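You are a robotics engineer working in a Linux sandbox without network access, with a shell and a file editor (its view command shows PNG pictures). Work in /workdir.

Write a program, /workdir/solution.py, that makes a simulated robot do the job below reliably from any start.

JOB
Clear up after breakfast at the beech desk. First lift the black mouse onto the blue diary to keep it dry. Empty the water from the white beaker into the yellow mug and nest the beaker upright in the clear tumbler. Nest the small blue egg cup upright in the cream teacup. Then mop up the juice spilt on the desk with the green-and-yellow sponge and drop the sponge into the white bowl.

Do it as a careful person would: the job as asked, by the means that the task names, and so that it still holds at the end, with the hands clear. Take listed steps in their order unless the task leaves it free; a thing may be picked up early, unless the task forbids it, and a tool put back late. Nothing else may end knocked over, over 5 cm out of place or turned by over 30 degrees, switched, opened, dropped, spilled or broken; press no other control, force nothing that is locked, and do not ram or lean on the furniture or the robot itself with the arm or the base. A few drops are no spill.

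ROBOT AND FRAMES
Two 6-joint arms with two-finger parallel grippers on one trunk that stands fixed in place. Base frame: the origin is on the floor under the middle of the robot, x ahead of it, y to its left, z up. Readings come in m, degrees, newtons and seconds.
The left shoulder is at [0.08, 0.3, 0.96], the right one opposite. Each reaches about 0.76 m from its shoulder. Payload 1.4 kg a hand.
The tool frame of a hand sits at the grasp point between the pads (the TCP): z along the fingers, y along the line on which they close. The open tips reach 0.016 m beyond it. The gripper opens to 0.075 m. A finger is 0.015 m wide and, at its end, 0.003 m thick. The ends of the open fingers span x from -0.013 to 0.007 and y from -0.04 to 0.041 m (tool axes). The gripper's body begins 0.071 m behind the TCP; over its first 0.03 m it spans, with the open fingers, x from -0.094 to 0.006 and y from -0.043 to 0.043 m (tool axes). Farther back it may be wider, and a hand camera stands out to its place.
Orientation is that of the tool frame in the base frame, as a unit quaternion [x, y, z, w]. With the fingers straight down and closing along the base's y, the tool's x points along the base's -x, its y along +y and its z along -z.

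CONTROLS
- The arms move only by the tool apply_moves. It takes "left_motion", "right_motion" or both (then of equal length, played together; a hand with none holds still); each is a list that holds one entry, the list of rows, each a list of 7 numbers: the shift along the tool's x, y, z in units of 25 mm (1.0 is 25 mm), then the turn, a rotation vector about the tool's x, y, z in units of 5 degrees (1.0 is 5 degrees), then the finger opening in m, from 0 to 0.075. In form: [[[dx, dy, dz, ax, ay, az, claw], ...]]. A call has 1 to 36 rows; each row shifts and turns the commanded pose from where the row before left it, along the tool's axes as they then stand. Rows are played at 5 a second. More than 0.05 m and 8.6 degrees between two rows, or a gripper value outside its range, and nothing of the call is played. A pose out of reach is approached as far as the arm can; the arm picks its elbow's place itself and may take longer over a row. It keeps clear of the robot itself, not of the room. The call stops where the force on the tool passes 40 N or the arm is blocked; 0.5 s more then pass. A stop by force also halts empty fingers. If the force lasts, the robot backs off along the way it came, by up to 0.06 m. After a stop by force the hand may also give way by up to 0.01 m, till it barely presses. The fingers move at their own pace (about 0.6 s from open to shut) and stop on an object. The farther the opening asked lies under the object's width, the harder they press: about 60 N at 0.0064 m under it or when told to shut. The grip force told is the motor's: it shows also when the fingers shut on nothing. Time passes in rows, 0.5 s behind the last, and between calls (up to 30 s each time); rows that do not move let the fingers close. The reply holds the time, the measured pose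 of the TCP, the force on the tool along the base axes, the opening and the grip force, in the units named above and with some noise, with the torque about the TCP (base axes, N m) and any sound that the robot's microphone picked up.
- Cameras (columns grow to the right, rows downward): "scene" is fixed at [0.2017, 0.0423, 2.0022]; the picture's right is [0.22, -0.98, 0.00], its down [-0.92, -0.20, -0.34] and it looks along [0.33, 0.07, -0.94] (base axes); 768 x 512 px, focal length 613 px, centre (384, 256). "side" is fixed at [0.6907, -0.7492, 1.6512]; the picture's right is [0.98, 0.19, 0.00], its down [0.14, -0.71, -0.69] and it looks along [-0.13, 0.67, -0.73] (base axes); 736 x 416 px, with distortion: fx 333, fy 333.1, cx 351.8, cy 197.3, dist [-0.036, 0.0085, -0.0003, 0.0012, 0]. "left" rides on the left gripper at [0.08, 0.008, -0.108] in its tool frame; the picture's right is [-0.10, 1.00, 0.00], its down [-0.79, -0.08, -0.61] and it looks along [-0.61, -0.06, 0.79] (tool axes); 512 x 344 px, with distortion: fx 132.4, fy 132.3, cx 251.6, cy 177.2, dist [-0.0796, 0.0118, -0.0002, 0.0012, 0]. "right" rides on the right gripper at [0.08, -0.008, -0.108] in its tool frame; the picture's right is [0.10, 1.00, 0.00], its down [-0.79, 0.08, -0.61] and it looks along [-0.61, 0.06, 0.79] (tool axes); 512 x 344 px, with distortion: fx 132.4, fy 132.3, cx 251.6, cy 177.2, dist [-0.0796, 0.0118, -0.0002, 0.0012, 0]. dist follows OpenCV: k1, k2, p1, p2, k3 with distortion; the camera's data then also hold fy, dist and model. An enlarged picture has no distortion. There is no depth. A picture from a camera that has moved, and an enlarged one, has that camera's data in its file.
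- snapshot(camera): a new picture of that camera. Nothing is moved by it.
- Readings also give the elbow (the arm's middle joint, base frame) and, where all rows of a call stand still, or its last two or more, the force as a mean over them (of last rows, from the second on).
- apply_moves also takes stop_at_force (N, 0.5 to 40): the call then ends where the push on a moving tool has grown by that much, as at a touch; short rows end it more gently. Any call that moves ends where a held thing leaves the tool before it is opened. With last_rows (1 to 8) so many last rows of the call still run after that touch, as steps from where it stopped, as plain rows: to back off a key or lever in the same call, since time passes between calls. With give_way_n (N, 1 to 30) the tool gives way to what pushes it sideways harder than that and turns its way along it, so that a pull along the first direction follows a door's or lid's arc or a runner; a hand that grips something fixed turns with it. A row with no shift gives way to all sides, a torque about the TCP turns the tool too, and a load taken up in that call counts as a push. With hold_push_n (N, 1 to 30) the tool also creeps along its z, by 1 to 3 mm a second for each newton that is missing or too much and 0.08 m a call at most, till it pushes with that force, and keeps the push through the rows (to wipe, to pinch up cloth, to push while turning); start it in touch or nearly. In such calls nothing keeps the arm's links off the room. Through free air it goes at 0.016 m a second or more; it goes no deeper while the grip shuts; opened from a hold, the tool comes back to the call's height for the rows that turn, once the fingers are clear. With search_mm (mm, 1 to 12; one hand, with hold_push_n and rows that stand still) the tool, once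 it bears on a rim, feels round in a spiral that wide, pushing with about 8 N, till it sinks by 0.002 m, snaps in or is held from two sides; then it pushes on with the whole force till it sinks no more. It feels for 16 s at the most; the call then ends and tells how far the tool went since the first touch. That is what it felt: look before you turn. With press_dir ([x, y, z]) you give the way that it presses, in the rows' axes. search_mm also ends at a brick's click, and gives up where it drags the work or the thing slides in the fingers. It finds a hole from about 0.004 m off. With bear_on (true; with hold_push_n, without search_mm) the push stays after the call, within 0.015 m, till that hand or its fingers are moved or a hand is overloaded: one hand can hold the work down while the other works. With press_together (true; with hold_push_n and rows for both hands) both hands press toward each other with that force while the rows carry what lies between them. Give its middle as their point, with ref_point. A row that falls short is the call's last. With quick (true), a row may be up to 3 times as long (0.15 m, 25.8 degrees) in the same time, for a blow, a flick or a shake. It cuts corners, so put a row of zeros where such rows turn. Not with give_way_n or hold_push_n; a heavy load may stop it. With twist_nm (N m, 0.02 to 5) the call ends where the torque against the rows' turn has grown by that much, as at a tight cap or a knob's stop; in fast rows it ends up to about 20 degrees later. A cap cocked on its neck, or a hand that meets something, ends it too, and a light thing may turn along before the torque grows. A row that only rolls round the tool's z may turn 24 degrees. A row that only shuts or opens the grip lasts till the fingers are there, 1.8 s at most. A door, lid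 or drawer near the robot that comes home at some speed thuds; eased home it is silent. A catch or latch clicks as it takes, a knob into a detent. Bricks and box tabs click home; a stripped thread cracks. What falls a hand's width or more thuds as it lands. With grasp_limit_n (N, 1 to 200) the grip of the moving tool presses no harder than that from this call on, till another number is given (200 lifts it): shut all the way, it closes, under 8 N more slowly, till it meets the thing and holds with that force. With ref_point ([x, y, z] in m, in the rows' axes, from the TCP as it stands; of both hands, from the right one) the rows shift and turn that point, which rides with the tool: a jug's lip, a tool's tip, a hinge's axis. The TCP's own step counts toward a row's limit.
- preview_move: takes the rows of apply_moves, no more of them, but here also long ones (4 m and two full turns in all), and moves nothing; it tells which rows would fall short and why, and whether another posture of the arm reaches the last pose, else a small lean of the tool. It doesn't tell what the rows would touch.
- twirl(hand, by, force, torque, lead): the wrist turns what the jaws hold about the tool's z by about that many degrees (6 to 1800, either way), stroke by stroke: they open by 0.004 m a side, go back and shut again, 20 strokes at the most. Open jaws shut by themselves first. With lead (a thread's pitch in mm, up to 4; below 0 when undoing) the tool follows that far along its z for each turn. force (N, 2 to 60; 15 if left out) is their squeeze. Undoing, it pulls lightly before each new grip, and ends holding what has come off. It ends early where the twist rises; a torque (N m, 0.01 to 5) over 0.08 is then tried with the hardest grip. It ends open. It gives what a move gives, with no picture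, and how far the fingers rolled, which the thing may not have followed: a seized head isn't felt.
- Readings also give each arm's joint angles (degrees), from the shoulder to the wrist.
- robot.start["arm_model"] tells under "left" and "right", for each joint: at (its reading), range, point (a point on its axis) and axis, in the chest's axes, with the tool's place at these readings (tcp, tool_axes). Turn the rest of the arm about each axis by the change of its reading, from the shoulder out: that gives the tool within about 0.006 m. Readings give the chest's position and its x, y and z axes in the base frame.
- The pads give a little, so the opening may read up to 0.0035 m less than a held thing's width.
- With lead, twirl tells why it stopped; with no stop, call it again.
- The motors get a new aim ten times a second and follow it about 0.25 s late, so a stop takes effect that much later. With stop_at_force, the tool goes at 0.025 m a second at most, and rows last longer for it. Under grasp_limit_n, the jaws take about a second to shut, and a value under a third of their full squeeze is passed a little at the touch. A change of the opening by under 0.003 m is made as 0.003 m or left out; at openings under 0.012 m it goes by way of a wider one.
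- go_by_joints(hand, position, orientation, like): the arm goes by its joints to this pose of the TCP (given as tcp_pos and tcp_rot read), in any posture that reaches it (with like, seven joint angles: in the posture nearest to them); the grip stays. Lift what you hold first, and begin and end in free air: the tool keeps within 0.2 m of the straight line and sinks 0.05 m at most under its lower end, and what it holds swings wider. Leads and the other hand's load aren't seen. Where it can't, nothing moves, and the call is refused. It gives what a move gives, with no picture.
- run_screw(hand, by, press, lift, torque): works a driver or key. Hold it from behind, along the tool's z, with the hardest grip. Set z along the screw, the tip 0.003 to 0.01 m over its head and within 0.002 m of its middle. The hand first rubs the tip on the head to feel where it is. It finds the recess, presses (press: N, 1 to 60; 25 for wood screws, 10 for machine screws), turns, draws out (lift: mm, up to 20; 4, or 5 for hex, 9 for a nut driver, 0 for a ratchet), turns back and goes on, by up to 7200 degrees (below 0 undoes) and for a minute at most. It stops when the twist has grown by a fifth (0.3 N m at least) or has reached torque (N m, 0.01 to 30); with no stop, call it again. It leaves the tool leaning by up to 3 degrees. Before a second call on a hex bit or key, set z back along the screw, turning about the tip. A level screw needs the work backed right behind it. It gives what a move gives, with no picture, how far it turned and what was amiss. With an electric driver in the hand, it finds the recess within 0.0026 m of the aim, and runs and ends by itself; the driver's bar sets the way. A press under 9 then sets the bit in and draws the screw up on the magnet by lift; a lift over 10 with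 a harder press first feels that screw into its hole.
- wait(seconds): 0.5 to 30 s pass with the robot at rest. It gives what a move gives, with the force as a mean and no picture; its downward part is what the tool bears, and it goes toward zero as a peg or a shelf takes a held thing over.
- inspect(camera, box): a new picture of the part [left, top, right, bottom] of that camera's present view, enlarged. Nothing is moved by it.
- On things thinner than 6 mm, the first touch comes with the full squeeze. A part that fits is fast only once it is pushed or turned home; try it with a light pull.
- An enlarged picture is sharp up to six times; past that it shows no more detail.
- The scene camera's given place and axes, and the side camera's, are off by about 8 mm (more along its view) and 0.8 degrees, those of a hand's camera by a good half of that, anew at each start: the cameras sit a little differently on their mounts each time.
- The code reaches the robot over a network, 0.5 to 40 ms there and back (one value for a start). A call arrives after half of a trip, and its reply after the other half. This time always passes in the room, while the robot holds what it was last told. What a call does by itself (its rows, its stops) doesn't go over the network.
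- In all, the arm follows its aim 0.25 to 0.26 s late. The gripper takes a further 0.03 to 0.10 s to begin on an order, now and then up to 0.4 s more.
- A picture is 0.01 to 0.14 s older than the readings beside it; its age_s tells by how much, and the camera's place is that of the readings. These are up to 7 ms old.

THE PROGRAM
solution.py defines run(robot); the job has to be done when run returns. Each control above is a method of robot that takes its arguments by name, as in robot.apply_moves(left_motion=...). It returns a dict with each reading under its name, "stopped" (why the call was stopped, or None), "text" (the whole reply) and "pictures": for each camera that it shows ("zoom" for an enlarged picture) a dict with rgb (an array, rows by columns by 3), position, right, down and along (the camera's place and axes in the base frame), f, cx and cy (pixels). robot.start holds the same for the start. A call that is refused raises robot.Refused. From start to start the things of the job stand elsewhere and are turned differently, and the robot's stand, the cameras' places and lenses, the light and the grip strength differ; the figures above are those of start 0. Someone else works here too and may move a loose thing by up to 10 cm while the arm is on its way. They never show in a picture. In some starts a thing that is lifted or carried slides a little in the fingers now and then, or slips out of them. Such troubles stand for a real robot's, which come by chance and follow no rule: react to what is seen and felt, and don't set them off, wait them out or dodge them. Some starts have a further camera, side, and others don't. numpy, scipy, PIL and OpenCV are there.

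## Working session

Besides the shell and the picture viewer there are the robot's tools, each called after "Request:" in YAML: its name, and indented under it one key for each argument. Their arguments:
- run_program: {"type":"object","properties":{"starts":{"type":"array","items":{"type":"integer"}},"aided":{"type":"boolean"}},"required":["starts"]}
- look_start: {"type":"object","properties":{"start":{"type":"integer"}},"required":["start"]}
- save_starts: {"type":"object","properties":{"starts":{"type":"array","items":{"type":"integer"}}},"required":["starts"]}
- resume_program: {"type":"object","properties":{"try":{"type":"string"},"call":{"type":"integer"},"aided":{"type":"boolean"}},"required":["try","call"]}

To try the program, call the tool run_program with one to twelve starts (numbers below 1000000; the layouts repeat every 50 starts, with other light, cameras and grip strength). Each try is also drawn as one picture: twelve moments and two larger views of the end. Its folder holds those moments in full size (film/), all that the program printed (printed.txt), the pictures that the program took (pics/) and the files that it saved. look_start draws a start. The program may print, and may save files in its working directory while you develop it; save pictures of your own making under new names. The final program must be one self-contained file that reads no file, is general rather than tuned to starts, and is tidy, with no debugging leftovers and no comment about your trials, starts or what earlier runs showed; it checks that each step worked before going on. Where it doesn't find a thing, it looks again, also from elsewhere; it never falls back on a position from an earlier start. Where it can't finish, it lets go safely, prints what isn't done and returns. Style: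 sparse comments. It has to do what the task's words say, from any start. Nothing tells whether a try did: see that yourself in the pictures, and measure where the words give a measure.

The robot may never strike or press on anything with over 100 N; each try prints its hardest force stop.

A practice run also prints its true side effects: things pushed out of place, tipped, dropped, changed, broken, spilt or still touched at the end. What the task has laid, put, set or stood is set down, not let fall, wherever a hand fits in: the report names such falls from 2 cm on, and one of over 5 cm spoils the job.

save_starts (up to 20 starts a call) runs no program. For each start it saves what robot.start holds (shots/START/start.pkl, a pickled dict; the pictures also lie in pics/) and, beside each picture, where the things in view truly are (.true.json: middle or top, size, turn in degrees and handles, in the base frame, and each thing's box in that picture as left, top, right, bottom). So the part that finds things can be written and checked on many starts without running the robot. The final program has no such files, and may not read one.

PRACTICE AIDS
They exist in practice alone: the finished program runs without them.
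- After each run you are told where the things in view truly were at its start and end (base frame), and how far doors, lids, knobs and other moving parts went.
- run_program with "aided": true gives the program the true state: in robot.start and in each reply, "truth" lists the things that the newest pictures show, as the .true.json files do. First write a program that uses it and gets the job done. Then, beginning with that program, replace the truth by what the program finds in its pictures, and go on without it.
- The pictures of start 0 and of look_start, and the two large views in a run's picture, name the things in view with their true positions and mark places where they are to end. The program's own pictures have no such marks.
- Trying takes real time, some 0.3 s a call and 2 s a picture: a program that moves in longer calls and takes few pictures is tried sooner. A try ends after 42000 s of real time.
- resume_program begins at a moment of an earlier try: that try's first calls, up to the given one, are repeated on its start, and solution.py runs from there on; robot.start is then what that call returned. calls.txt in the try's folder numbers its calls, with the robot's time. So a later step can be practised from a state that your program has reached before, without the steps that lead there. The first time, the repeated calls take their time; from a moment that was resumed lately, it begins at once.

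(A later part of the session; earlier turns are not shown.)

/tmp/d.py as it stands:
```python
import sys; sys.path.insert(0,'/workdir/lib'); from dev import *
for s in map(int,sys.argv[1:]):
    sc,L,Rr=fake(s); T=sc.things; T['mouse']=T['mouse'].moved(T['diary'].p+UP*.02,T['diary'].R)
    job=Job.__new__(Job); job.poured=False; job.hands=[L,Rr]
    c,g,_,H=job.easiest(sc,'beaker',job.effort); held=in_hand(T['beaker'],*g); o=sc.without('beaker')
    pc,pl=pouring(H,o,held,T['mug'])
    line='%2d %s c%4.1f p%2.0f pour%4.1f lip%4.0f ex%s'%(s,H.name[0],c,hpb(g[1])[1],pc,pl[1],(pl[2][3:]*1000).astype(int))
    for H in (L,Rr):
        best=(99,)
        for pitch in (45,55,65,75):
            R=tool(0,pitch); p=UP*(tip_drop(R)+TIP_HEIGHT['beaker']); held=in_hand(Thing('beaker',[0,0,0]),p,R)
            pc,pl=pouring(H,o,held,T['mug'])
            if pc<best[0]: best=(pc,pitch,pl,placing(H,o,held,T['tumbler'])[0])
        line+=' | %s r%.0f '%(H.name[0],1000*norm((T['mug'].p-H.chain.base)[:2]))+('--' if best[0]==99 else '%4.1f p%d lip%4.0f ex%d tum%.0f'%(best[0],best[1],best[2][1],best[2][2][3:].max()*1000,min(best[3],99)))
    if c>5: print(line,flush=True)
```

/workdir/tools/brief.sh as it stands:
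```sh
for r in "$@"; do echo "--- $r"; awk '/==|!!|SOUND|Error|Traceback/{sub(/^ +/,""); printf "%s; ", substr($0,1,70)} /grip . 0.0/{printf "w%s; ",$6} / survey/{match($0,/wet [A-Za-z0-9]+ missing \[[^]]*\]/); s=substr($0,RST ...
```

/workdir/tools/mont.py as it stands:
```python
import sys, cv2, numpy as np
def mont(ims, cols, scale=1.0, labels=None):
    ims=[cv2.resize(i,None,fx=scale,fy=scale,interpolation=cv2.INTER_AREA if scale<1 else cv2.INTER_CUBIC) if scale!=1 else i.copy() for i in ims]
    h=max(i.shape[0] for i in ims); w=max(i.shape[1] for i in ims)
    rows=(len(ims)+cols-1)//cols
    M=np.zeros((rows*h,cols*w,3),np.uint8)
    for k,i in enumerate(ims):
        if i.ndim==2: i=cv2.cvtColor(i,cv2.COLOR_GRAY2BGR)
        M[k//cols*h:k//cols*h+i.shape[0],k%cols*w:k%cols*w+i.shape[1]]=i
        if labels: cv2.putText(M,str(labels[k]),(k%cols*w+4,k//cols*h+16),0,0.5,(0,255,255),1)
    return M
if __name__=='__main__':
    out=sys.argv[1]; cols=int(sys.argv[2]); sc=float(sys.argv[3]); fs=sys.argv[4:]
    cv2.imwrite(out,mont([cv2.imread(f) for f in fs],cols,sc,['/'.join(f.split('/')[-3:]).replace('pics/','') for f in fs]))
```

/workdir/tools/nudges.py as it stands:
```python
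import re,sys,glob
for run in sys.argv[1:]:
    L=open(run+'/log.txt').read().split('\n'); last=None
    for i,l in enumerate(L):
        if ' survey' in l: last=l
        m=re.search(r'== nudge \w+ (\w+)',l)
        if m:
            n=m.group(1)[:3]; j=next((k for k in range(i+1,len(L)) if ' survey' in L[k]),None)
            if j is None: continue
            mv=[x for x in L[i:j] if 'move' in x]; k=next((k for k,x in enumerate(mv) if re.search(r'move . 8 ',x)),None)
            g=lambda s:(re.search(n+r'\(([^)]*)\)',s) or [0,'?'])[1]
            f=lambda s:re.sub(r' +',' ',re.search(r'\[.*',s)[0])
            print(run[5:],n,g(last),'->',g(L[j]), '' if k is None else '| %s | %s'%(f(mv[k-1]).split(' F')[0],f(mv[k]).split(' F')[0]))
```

Request:
run_program:
  starts: [1,2,10,23,9,11,37,39]
  aided: true

```text
start 1: the program ran to its end; ended at 73 s after 71 calls; force stops 0; side effects: none; picture: runs/016_start1/film.png
truly, at the start (base frame, m): computer mouse middle [0.686, -0.252, 0.81], turned -169.0 degrees; diary middle [0.575, -0.387, 0.8], turned 2.0 degrees; tape water cup middle [0.589, 0.162, 0.835], turned 160.0 degrees; mug middle [0.648, 0.048, 0.837], turned 154.0 degrees; tumbler middle [0.588, 0.265, 0.836], turned -3.0 degrees; egg cup middle [0.597, -0.241, 0.821], turned -22.0 degrees; teacup middle [0.676, -0.103, 0.821], turned -25.0 degrees; sponge middle [0.72, 0.327, 0.806]; cereal bowl middle [0.662, 0.578, 0.824], turned 4.0 degrees; audio lead middle [0.776, -0.301, 0.792]; keyboard space key middle [0.793, 0.132, 0.818], slid to -0.0 (shut 0.0, open 0.002); keyboard key y middle [0.818, 0.216, 0.817], slid to -0.0 (shut 0.0, open 0.002); keyboard key x middle [0.818, 0.196, 0.817], slid to -0.0 (shut 0.0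, open 0.002); keyboard minus key middle [0.801, -0.133, 0.82], slid to -0.0 (shut 0.0, open 0.002); keyboard key c middle [0.818, 0.177, 0.818], slid to -0.0 (shut 0.0, open 0.002); keyboard key v middle [0.818, 0.157, 0.818], slid to -0.0 (shut 0.0, open 0.002)
truly, at the end (base frame, m): computer mouse middle [0.591, -0.385, 0.83], turned -86.0 degrees; diary middle [0.575, -0.387, 0.8], turned 0.0 degrees; tape water cup middle [0.589, 0.162, 0.835], turned 160.0 degrees; mug middle [0.648, 0.048, 0.837], turned 154.0 degrees; tumbler middle [0.588, 0.265, 0.836], turned -3.0 degrees; egg cup middle [0.597, -0.241, 0.821], turned -22.0 degrees; teacup middle [0.676, -0.103, 0.821], turned -25.0 degrees; sponge middle [0.72, 0.327, 0.806]; cereal bowl middle [0.662, 0.578, 0.824], turned 4.0 degrees
truly, parts that move: keyboard space key slides from 0 (shut) to 2 (open) mm: -0 at the start, -0 to -0 on the way, -0 at the end; keyboard key y slides from 0 (shut) to 2 (open) mm: -0 at the start, -0 to -0 on the way, -0 at the end; keyboard key x slides from 0 (shut) to 2 (open) mm: -0 at the start, -0 to -0 on the way, -0 at the end; keyboard minus key slides from 0 (shut) to 2 (open) mm: -0 at the start, -0 to -0 on the way, -0 at the end; keyboard key c slides from 0 (shut) to 2 (open) mm: -0 at the start, -0 to -0 on the way, -0 at the end; keyboard key v slides from 0 (shut) to 2 (open) mm: -0 at the start, -0 to -0 on the way, -0 at the end; keyboard key a slides from 0 (shut) to 2 (open) mm: -0 at the start, -0 to -0 on the way, -0 at the end; keyboard key s slides from 0 (shut) to 2 (open) mm: -0 at the start, -0 to -0 on the way, -0 at the end
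None
sim 73 real 381

start 2: the program ran to its end; ended at 89 s after 74 calls; force stops 0; side effects: none; picture: runs/016_start2/film.png
truly, at the start (base frame, m): computer mouse middle [0.706, -0.203, 0.81], turned 6.0 degrees; diary middle [0.575, -0.437, 0.8], turned 2.0 degrees; tape water cup middle [0.705, 0.082, 0.835], turned 159.0 degrees; mug middle [0.561, 0.045, 0.837], turned -60.0 degrees; tumbler middle [0.633, 0.199, 0.836], turned -65.0 degrees; egg cup middle [0.659, -0.311, 0.821], turned 21.0 degrees; teacup middle [0.579, -0.159, 0.821], turned -62.0 degrees; sponge middle [0.75, 0.293, 0.806]; cereal bowl middle [0.645, 0.468, 0.824], turned 172.0 degrees; audio lead middle [0.776, -0.351, 0.792]; keyboard minus key middle [0.801, -0.183, 0.82], slid to -0.0 (shut 0.0, open 0.002); keyboard plus key middle [0.801, -0.143, 0.82], slid to -0.0 (shut 0.0, open 0.002); keyboard key y middle [0.818, 0.166, 0.817], slid to -0.0 (shut 0.0, open 0.002)
truly, at the end (base frame, m): computer mouse middle [0.726, -0.192, 0.81], turned 25.0 degrees; diary middle [0.575, -0.437, 0.8], turned 2.0 degrees; tape water cup middle [0.705, 0.082, 0.835], turned 159.0 degrees; mug middle [0.561, 0.045, 0.837], turned -60.0 degrees; tumbler middle [0.633, 0.199, 0.836], turned -65.0 degrees; egg cup middle [0.659, -0.311, 0.821], turned 21.0 degrees; teacup middle [0.579, -0.159, 0.821], turned -62.0 degrees; sponge middle [0.75, 0.293, 0.806]; cereal bowl middle [0.645, 0.468, 0.824], turned 172.0 degrees
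truly, parts that move: keyboard minus key slides from 0 (shut) to 2 (open) mm: -0 at the start, -0 to -0 on the way, -0 at the end; keyboard plus key slides from 0 (shut) to 2 (open) mm: -0 at the start, -0 to -0 on the way, -0 at the end; keyboard key y slides from 0 (shut) to 2 (open) mm: -0 at the start, -0 to -0 on the way, -0 at the end; keyboard key x slides from 0 (shut) to 2 (open) mm: -0 at the start, -0 to -0 on the way, -0 at the end; keyboard key c slides from 0 (shut) to 2 (open) mm: -0 at the start, -0 to -0 on the way, -0 at the end; keyboard space key slides from 0 (shut) to 2 (open) mm: -0 at the start, -0 to -0 on the way, -0 at the end; keyboard key a slides from 0 (shut) to 2 (open) mm: -0 at the start, -0 to -0 on the way, -0 at the end; keyboard key s slides from 0 (shut) to 2 (open) mm: -0 at the start, -0 to -0 on the way, -0 at the end
enough
sim 83 real 483

start 10: the program ran to its end; ended at 75 s after 61 calls; force stops 0; side effects: none; picture: runs/016_start10/film.png
truly, at the start (base frame, m): computer mouse middle [0.691, -0.345, 0.81], turned 30.0 degrees; diary middle [0.575, -0.487, 0.8], turned 2.0 degrees; tape water cup middle [0.705, 0.05, 0.835], turned -30.0 degrees; mug middle [0.652, -0.075, 0.837], turned 100.0 degrees; tumbler middle [0.602, 0.077, 0.836], turned -87.0 degrees; egg cup middle [0.555, -0.353, 0.821], turned 141.0 degrees; teacup middle [0.59, -0.212, 0.821], turned -90.0 degrees; sponge middle [0.733, 0.309, 0.806]; cereal bowl middle [0.571, 0.45, 0.824], turned 176.0 degrees; audio lead middle [0.776, -0.401, 0.792]; keyboard minus key middle [0.801, -0.233, 0.82], slid to -0.0 (shut 0.0, open 0.002); keyboard plus key middle [0.801, -0.193, 0.82], slid to -0.0 (shut 0.0, open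 0.002); keyboard right key middle [0.829, -0.233, 0.82], slid to -0.0 (shut 0.0, open 0.002)
truly, at the end (base frame, m): computer mouse middle [0.584, -0.485, 0.83], turned 92.0 degrees; diary middle [0.575, -0.487, 0.8], turned -1.0 degrees; tape water cup middle [0.705, 0.05, 0.835], turned -30.0 degrees; mug middle [0.652, -0.075, 0.837], turned 100.0 degrees; tumbler middle [0.602, 0.077, 0.836], turned -87.0 degrees; egg cup middle [0.555, -0.353, 0.821], turned 141.0 degrees; teacup middle [0.59, -0.212, 0.821], turned -90.0 degrees; sponge middle [0.733, 0.309, 0.806]; cereal bowl middle [0.571, 0.45, 0.824], turned 176.0 degrees
truly, parts that move: keyboard minus key slides from 0 (shut) to 2 (open) mm: -0 at the start, -0 to -0 on the way, -0 at the end; keyboard plus key slides from 0 (shut) to 2 (open) mm: -0 at the start, -0 to -0 on the way, -0 at the end; keyboard right key slides from 0 (shut) to 2 (open) mm: -0 at the start, -0 to -0 on the way, -0 at the end; keyboard key y slides from 0 (shut) to 2 (open) mm: -0 at the start, -0 to -0 on the way, -0 at the end; keyboard key x slides from 0 (shut) to 2 (open) mm: -0 at the start, -0 to -0 on the way, -0 at the end; keyboard key a slides from 0 (shut) to 2 (open) mm: -0 at the start, -0 to -0 on the way, -0 at the end; keyboard key c slides from 0 (shut) to 2 (open) mm: -0 at the start, -0 to -0 on the way, -0 at the end; keyboard space key slides from 0 (shut) to 2 (open) mm: -0 at the start, -0 to -0 on the way, -0 at the end
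None
sim 74 real 380

start 23: the program ran to its end; ended at 109 s after 102 calls; force stops 0; side effects: none; picture: runs/016_start23/film.png
truly, at the start (base frame, m): computer mouse middle [0.708, -0.189, 0.81], turned -176.0 degrees; diary middle [0.575, -0.387, 0.8], turned 2.0 degrees; tape water cup middle [0.603, 0.147, 0.835], turned 173.0 degrees; mug middle [0.656, 0.03, 0.837], turned 92.0 degrees; tumbler middle [0.564, 0.248, 0.836], turned 23.0 degrees; egg cup middle [0.559, -0.236, 0.821], turned 21.0 degrees; teacup middle [0.568, -0.122, 0.821], turned 67.0 degrees; sponge middle [0.765, 0.346, 0.806]; cereal bowl middle [0.679, 0.554, 0.824], turned -165.0 degrees; audio lead middle [0.776, -0.301, 0.792]; keyboard space key middle [0.793, 0.132, 0.818], slid to -0.0 (shut 0.0, open 0.002); keyboard key y middle [0.818, 0.216, 0.817], slid to -0.0 (shut 0.0, open 0.002); keyboard key x middle [0.818, 0.196, 0.817], slid to -0.0 (shut 0.0, open 0.002); keyboard minus key middle [0.801, -0.133, 0.82], slid to -0.0 (shut 0.0, open 0.002); keyboard key c middle [0.818, 0.177, 0.818], slid to -0.0 (shut 0.0, open 0.002); keyboard key v middle [0.818, 0.157, 0.818], slid to -0.0 (shut 0.0, open 0.002)
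truly, at the end (base frame, m): computer mouse middle [0.586, -0.388, 0.83], turned 96.0 degrees; diary middle [0.575, -0.387, 0.8], turned 7.0 degrees; tape water cup middle [0.603, 0.147, 0.835], turned 173.0 degrees; mug middle [0.656, 0.03, 0.837], turned 92.0 degrees; tumbler middle [0.564, 0.248, 0.836], turned 23.0 degrees; egg cup middle [0.571, -0.526, 0.821], turned -12.0 degrees; teacup middle [0.568, -0.122, 0.821], turned 67.0 degrees; sponge middle [0.765, 0.346, 0.806]; cereal bowl middle [0.679, 0.554, 0.824], turned -165.0 degrees
truly, parts that move: keyboard space key slides from 0 (shut) to 2 (open) mm: -0 at the start, -0 to -0 on the way, -0 at the end; keyboard key y slides from 0 (shut) to 2 (open) mm: -0 at the start, -0 to -0 on the way, -0 at the end; keyboard key x slides from 0 (shut) to 2 (open) mm: -0 at the start, -0 to -0 on the way, -0 at the end; keyboard minus key slides from 0 (shut) to 2 (open) mm: -0 at the start, -0 to -0 on the way, -0 at the end; keyboard key c slides from 0 (shut) to 2 (open) mm: -0 at the start, -0 to -0 on the way, -0 at the end; keyboard key v slides from 0 (shut) to 2 (open) mm: -0 at the start, -0 to -0 on the way, -0 at the end; keyboard key a slides from 0 (shut) to 2 (open) mm: -0 at the start, -0 to -0 on the way, -0 at the end; keyboard key s slides from 0 (shut) to 2 (open) mm: -0 at the start, -0 to -0 on the way, -0 at the end
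None
sim 108 real 705

start 9: the program ran to its end; ended at 77 s after 68 calls; force stops 0; side effects: none; picture: runs/016_start9/film.png
truly, at the start (base frame, m): computer mouse middle [0.63, -0.404, 0.81], turned 173.0 degrees; diary middle [0.525, -0.537, 0.8], turned 2.0 degrees; tape water cup middle [0.665, -0.049, 0.835], turned -93.0 degrees; mug middle [0.55, -0.07, 0.837], turned 34.0 degrees; tumbler middle [0.52, 0.076, 0.836], turned -170.0 degrees; egg cup middle [0.512, -0.393, 0.821], turned -168.0 degrees; teacup middle [0.545, -0.254, 0.821], turned -156.0 degrees; sponge middle [0.676, 0.224, 0.806]; cereal bowl middle [0.641, 0.468, 0.824], turned -94.0 degrees; amplifier middle [0.634, 0.54, 0.696], turned -90.0 degrees; memory stick dock middle [0.76, 0.43, 0.802], turned -90.0 degrees; desk pedestal first drawer middle [0.619, 0.522, 0.579], slid to 0.0 (shut 0.0, open 0.296); keyboard key y middle [0.768, 0.066, 0.817], slid to -0.0 (shut 0.0, open 0.002)
truly, at the end (base frame, m): computer mouse middle [0.539, -0.538, 0.83], turned -92.0 degrees; diary middle [0.525, -0.537, 0.8], turned 6.0 degrees; tape water cup middle [0.665, -0.049, 0.835], turned -93.0 degrees; mug middle [0.55, -0.07, 0.837], turned 34.0 degrees; tumbler middle [0.52, 0.076, 0.836], turned -170.0 degrees; egg cup middle [0.512, -0.393, 0.821], turned -168.0 degrees; teacup middle [0.545, -0.254, 0.821], turned -156.0 degrees; sponge middle [0.676, 0.224, 0.806]; cereal bowl middle [0.641, 0.468, 0.824], turned -94.0 degrees
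truly, parts that move: desk pedestal first drawer slides from 0 (shut) to 296 (open) mm: 0 at the start, 0 to 0 on the way, 0 at the end; keyboard key y slides from 0 (shut) to 2 (open) mm: -0 at the start, -0 to -0 on the way, -0 at the end; keyboard key x slides from 0 (shut) to 2 (open) mm: -0 at the start, -0 to -0 on the way, -0 at the end; keyboard key a slides from 0 (shut) to 2 (open) mm: -0 at the start, -0 to -0 on the way, -0 at the end; keyboard key c slides from 0 (shut) to 2 (open) mm: -0 at the start, -0 to -0 on the way, -0 at the end; keyboard key s slides from 0 (shut) to 2 (open) mm: -0 at the start, -0 to -0 on the way, -0 at the end; keyboard minus key slides from 0 (shut) to 2 (open) mm: -0 at the start, -0 to -0 on the way, -0 at the end; keyboard plus key slides from 0 (shut) to 2 (open) mm: -0 at the start, -0 to -0 on the way, -0 at the end
None
sim 77 real 398

start 11: the program ran to its end; ended at 71 s after 68 calls; force stops 0; side effects: none; picture: runs/016_start11/film.png
truly, at the start (base frame, m): computer mouse middle [0.644, -0.311, 0.81], turned 172.0 degrees; diary middle [0.525, -0.487, 0.8], turned 2.0 degrees; tape water cup middle [0.616, 0.013, 0.835], turned -41.0 degrees; mug middle [0.509, -0.01, 0.837], turned 93.0 degrees; tumbler middle [0.515, 0.147, 0.836], turned 81.0 degrees; egg cup middle [0.552, -0.304, 0.821], turned -28.0 degrees; teacup middle [0.609, -0.136, 0.821], turned -11.0 degrees; sponge middle [0.65, 0.239, 0.806]; cereal bowl middle [0.53, 0.525, 0.824], turned -76.0 degrees; audio lead middle [0.726, -0.401, 0.792]; keyboard minus key middle [0.751, -0.233, 0.82], slid to -0.0 (shut 0.0, open 0.002); keyboard plus key middle [0.751, -0.193, 0.82], slid to -0.0 (shut 0.0, open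 0.002); keyboard right key middle [0.779, -0.233, 0.82], slid to -0.0 (shut 0.0, open 0.002); keyboard left key middle [0.779, -0.193, 0.82], slid to -0.0 (shut 0.0, open 0.002); memory stick dock middle [0.76, 0.48, 0.802], turned -90.0 degrees; keyboard key y middle [0.768, 0.116, 0.817], slid to -0.0 (shut 0.0, open 0.002)
truly, at the end (base frame, m): computer mouse middle [0.536, -0.485, 0.83], turned 92.0 degrees; diary middle [0.525, -0.487, 0.8], turned 0.0 degrees; tape water cup middle [0.616, 0.013, 0.835], turned -41.0 degrees; mug middle [0.509, -0.01, 0.837], turned 93.0 degrees; tumbler middle [0.515, 0.147, 0.836], turned 81.0 degrees; egg cup middle [0.552, -0.304, 0.821], turned -28.0 degrees; teacup middle [0.609, -0.136, 0.821], turned -11.0 degrees; sponge middle [0.65, 0.239, 0.806]; cereal bowl middle [0.53, 0.525, 0.824], turned -76.0 degrees
truly, parts that move: keyboard minus key slides from 0 (shut) to 2 (open) mm: -0 at the start, -0 to -0 on the way, -0 at the end; keyboard plus key slides from 0 (shut) to 2 (open) mm: -0 at the start, -0 to -0 on the way, -0 at the end; keyboard right key slides from 0 (shut) to 2 (open) mm: -0 at the start, -0 to -0 on the way, -0 at the end; keyboard left key slides from 0 (shut) to 2 (open) mm: -0 at the start, -0 to -0 on the way, -0 at the end; keyboard key y slides from 0 (shut) to 2 (open) mm: -0 at the start, -0 to -0 on the way, -0 at the end; keyboard down key slides from 0 (shut) to 2 (open) mm: -0 at the start, -0 to -0 on the way, -0 at the end; keyboard up key slides from 0 (shut) to 2 (open) mm: -0 at the start, -0 to -0 on the way, -0 at the end; keyboard key x slides from 0 (shut) to 2 (open) mm: -0 at the start, -0 to -0 on the way, -0 at the end
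None
sim 70 real 382

start 37: the program ran to its end; ended at 72 s after 68 calls; force stops 0; side effects: none; picture: runs/016_start37/film.png
truly, at the start (base frame, m): computer mouse middle [0.652, -0.292, 0.81], turned -176.0 degrees; diary middle [0.525, -0.437, 0.8], turned 2.0 degrees; tape water cup middle [0.661, 0.064, 0.835], turned -87.0 degrees; mug middle [0.553, 0.079, 0.837], turned -113.0 degrees; tumbler middle [0.551, 0.206, 0.836], turned -7.0 degrees; egg cup middle [0.503, -0.277, 0.821], turned 100.0 degrees; teacup middle [0.506, -0.153, 0.821], turned -67.0 degrees; sponge middle [0.709, 0.302, 0.806]; cereal bowl middle [0.573, 0.593, 0.824], turned -78.0 degrees; audio lead middle [0.726, -0.351, 0.792]; keyboard minus key middle [0.751, -0.183, 0.82], slid to -0.0 (shut 0.0, open 0.002); keyboard plus key middle [0.751, -0.143, 0.82], slid to -0.0 (shut 0.0, open 0.002); keyboard key y middle [0.768, 0.166, 0.817], slid to -0.0 (shut 0.0, open 0.002); keyboard right key middle [0.779, -0.183, 0.82], slid to -0.0 (shut 0.0, open 0.002); keyboard key x middle [0.768, 0.146, 0.817], slid to -0.0 (shut 0.0, open 0.002); keyboard left key middle [0.779, -0.143, 0.82], slid to -0.0 (shut 0.0, open 0.002)
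truly, at the end (base frame, m): computer mouse middle [0.536, -0.438, 0.83], turned 90.0 degrees; diary middle [0.525, -0.437, 0.8], turned 6.0 degrees; tape water cup middle [0.661, 0.064, 0.835], turned -87.0 degrees; mug middle [0.553, 0.079, 0.837], turned -113.0 degrees; tumbler middle [0.551, 0.206, 0.836], turned -7.0 degrees; egg cup middle [0.503, -0.277, 0.821], turned 100.0 degrees; teacup middle [0.506, -0.153, 0.821], turned -67.0 degrees; sponge middle [0.709, 0.302, 0.806]; cereal bowl middle [0.573, 0.593, 0.824], turned -78.0 degrees
truly, parts that move: keyboard minus key slides from 0 (shut) to 2 (open) mm: -0 at the start, -0 to -0 on the way, -0 at the end; keyboard plus key slides from 0 (shut) to 2 (open) mm: -0 at the start, -0 to -0 on the way, -0 at the end; keyboard key y slides from 0 (shut) to 2 (open) mm: -0 at the start, -0 to -0 on the way, -0 at the end; keyboard right key slides from 0 (shut) to 2 (open) mm: -0 at the start, -0 to -0 on the way, -0 at the end; keyboard key x slides from 0 (shut) to 2 (open) mm: -0 at the start, -0 to -0 on the way, -0 at the end; keyboard left key slides from 0 (shut) to 2 (open) mm: -0 at the start, -0 to -0 on the way, -0 at the end; keyboard down key slides from 0 (shut) to 2 (open) mm: -0 at the start, -0 to -0 on the way, -0 at the end; keyboard up key slides from 0 (shut) to 2 (open) mm: -0 at the start, -0 to -0 on the way, -0 at the end
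None
sim 72 real 409

start 39: the program ran to its end; ended at 92 s after 87 calls; force stops 0; side effects: none; picture: runs/016_start39/film.png
truly, at the start (base frame, m): computer mouse middle [0.686, -0.256, 0.81], turned 1.0 degrees; diary middle [0.575, -0.487, 0.8], turned 2.0 degrees; tape water cup middle [0.645, 0.054, 0.835], turned -89.0 degrees; mug middle [0.695, -0.079, 0.837], turned 88.0 degrees; tumbler middle [0.544, 0.045, 0.836], turned -94.0 degrees; egg cup middle [0.585, -0.363, 0.821], turned -76.0 degrees; teacup middle [0.558, -0.137, 0.821], turned -89.0 degrees; sponge middle [0.726, 0.257, 0.806]; cereal bowl middle [0.572, 0.528, 0.824], turned -96.0 degrees; audio lead middle [0.776, -0.401, 0.792]; keyboard minus key middle [0.801, -0.233, 0.82], slid to -0.0 (shut 0.0, open 0.002); keyboard plus key middle [0.801, -0.193, 0.82], slid to -0.0 (shut 0.0, open 0.002); keyboard right key middle [0.829, -0.233, 0.82], slid to -0.0 (shut 0.0, open 0.002); keyboard left key middle [0.829, -0.193, 0.82], slid to -0.0 (shut 0.0, open 0.002)
truly, at the end (base frame, m): computer mouse middle [0.585, -0.486, 0.83], turned 87.0 degrees; diary middle [0.575, -0.487, 0.8], turned 2.0 degrees; tape water cup middle [0.645, 0.054, 0.835], turned -89.0 degrees; mug middle [0.695, -0.079, 0.837], turned 88.0 degrees; tumbler middle [0.544, 0.045, 0.836], turned -94.0 degrees; egg cup middle [0.585, -0.363, 0.821], turned -76.0 degrees; teacup middle [0.558, -0.137, 0.821], turned -89.0 degrees; sponge middle [0.726, 0.257, 0.806]; cereal bowl middle [0.572, 0.528, 0.824], turned -96.0 degrees
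truly, parts that move: keyboard minus key slides from 0 (shut) to 2 (open) mm: -0 at the start, -0 to -0 on the way, -0 at the end; keyboard plus key slides from 0 (shut) to 2 (open) mm: -0 at the start, -0 to -0 on the way, -0 at the end; keyboard right key slides from 0 (shut) to 2 (open) mm: -0 at the start, -0 to -0 on the way, -0 at the end; keyboard left key slides from 0 (shut) to 2 (open) mm: -0 at the start, -0 to -0 on the way, -0 at the end; keyboard key y slides from 0 (shut) to 2 (open) mm: -0 at the start, -0 to -0 on the way, -0 at the end; keyboard key x slides from 0 (shut) to 2 (open) mm: -0 at the start, -0 to -0 on the way, -0 at the end; keyboard key c slides from 0 (shut) to 2 (open) mm: -0 at the start, -0 to -0 on the way, -0 at the end; keyboard key a slides from 0 (shut) to 2 (open) mm: -0 at the start, -0 to -0 on the way, -0 at the end
None
sim 92 real 509
```

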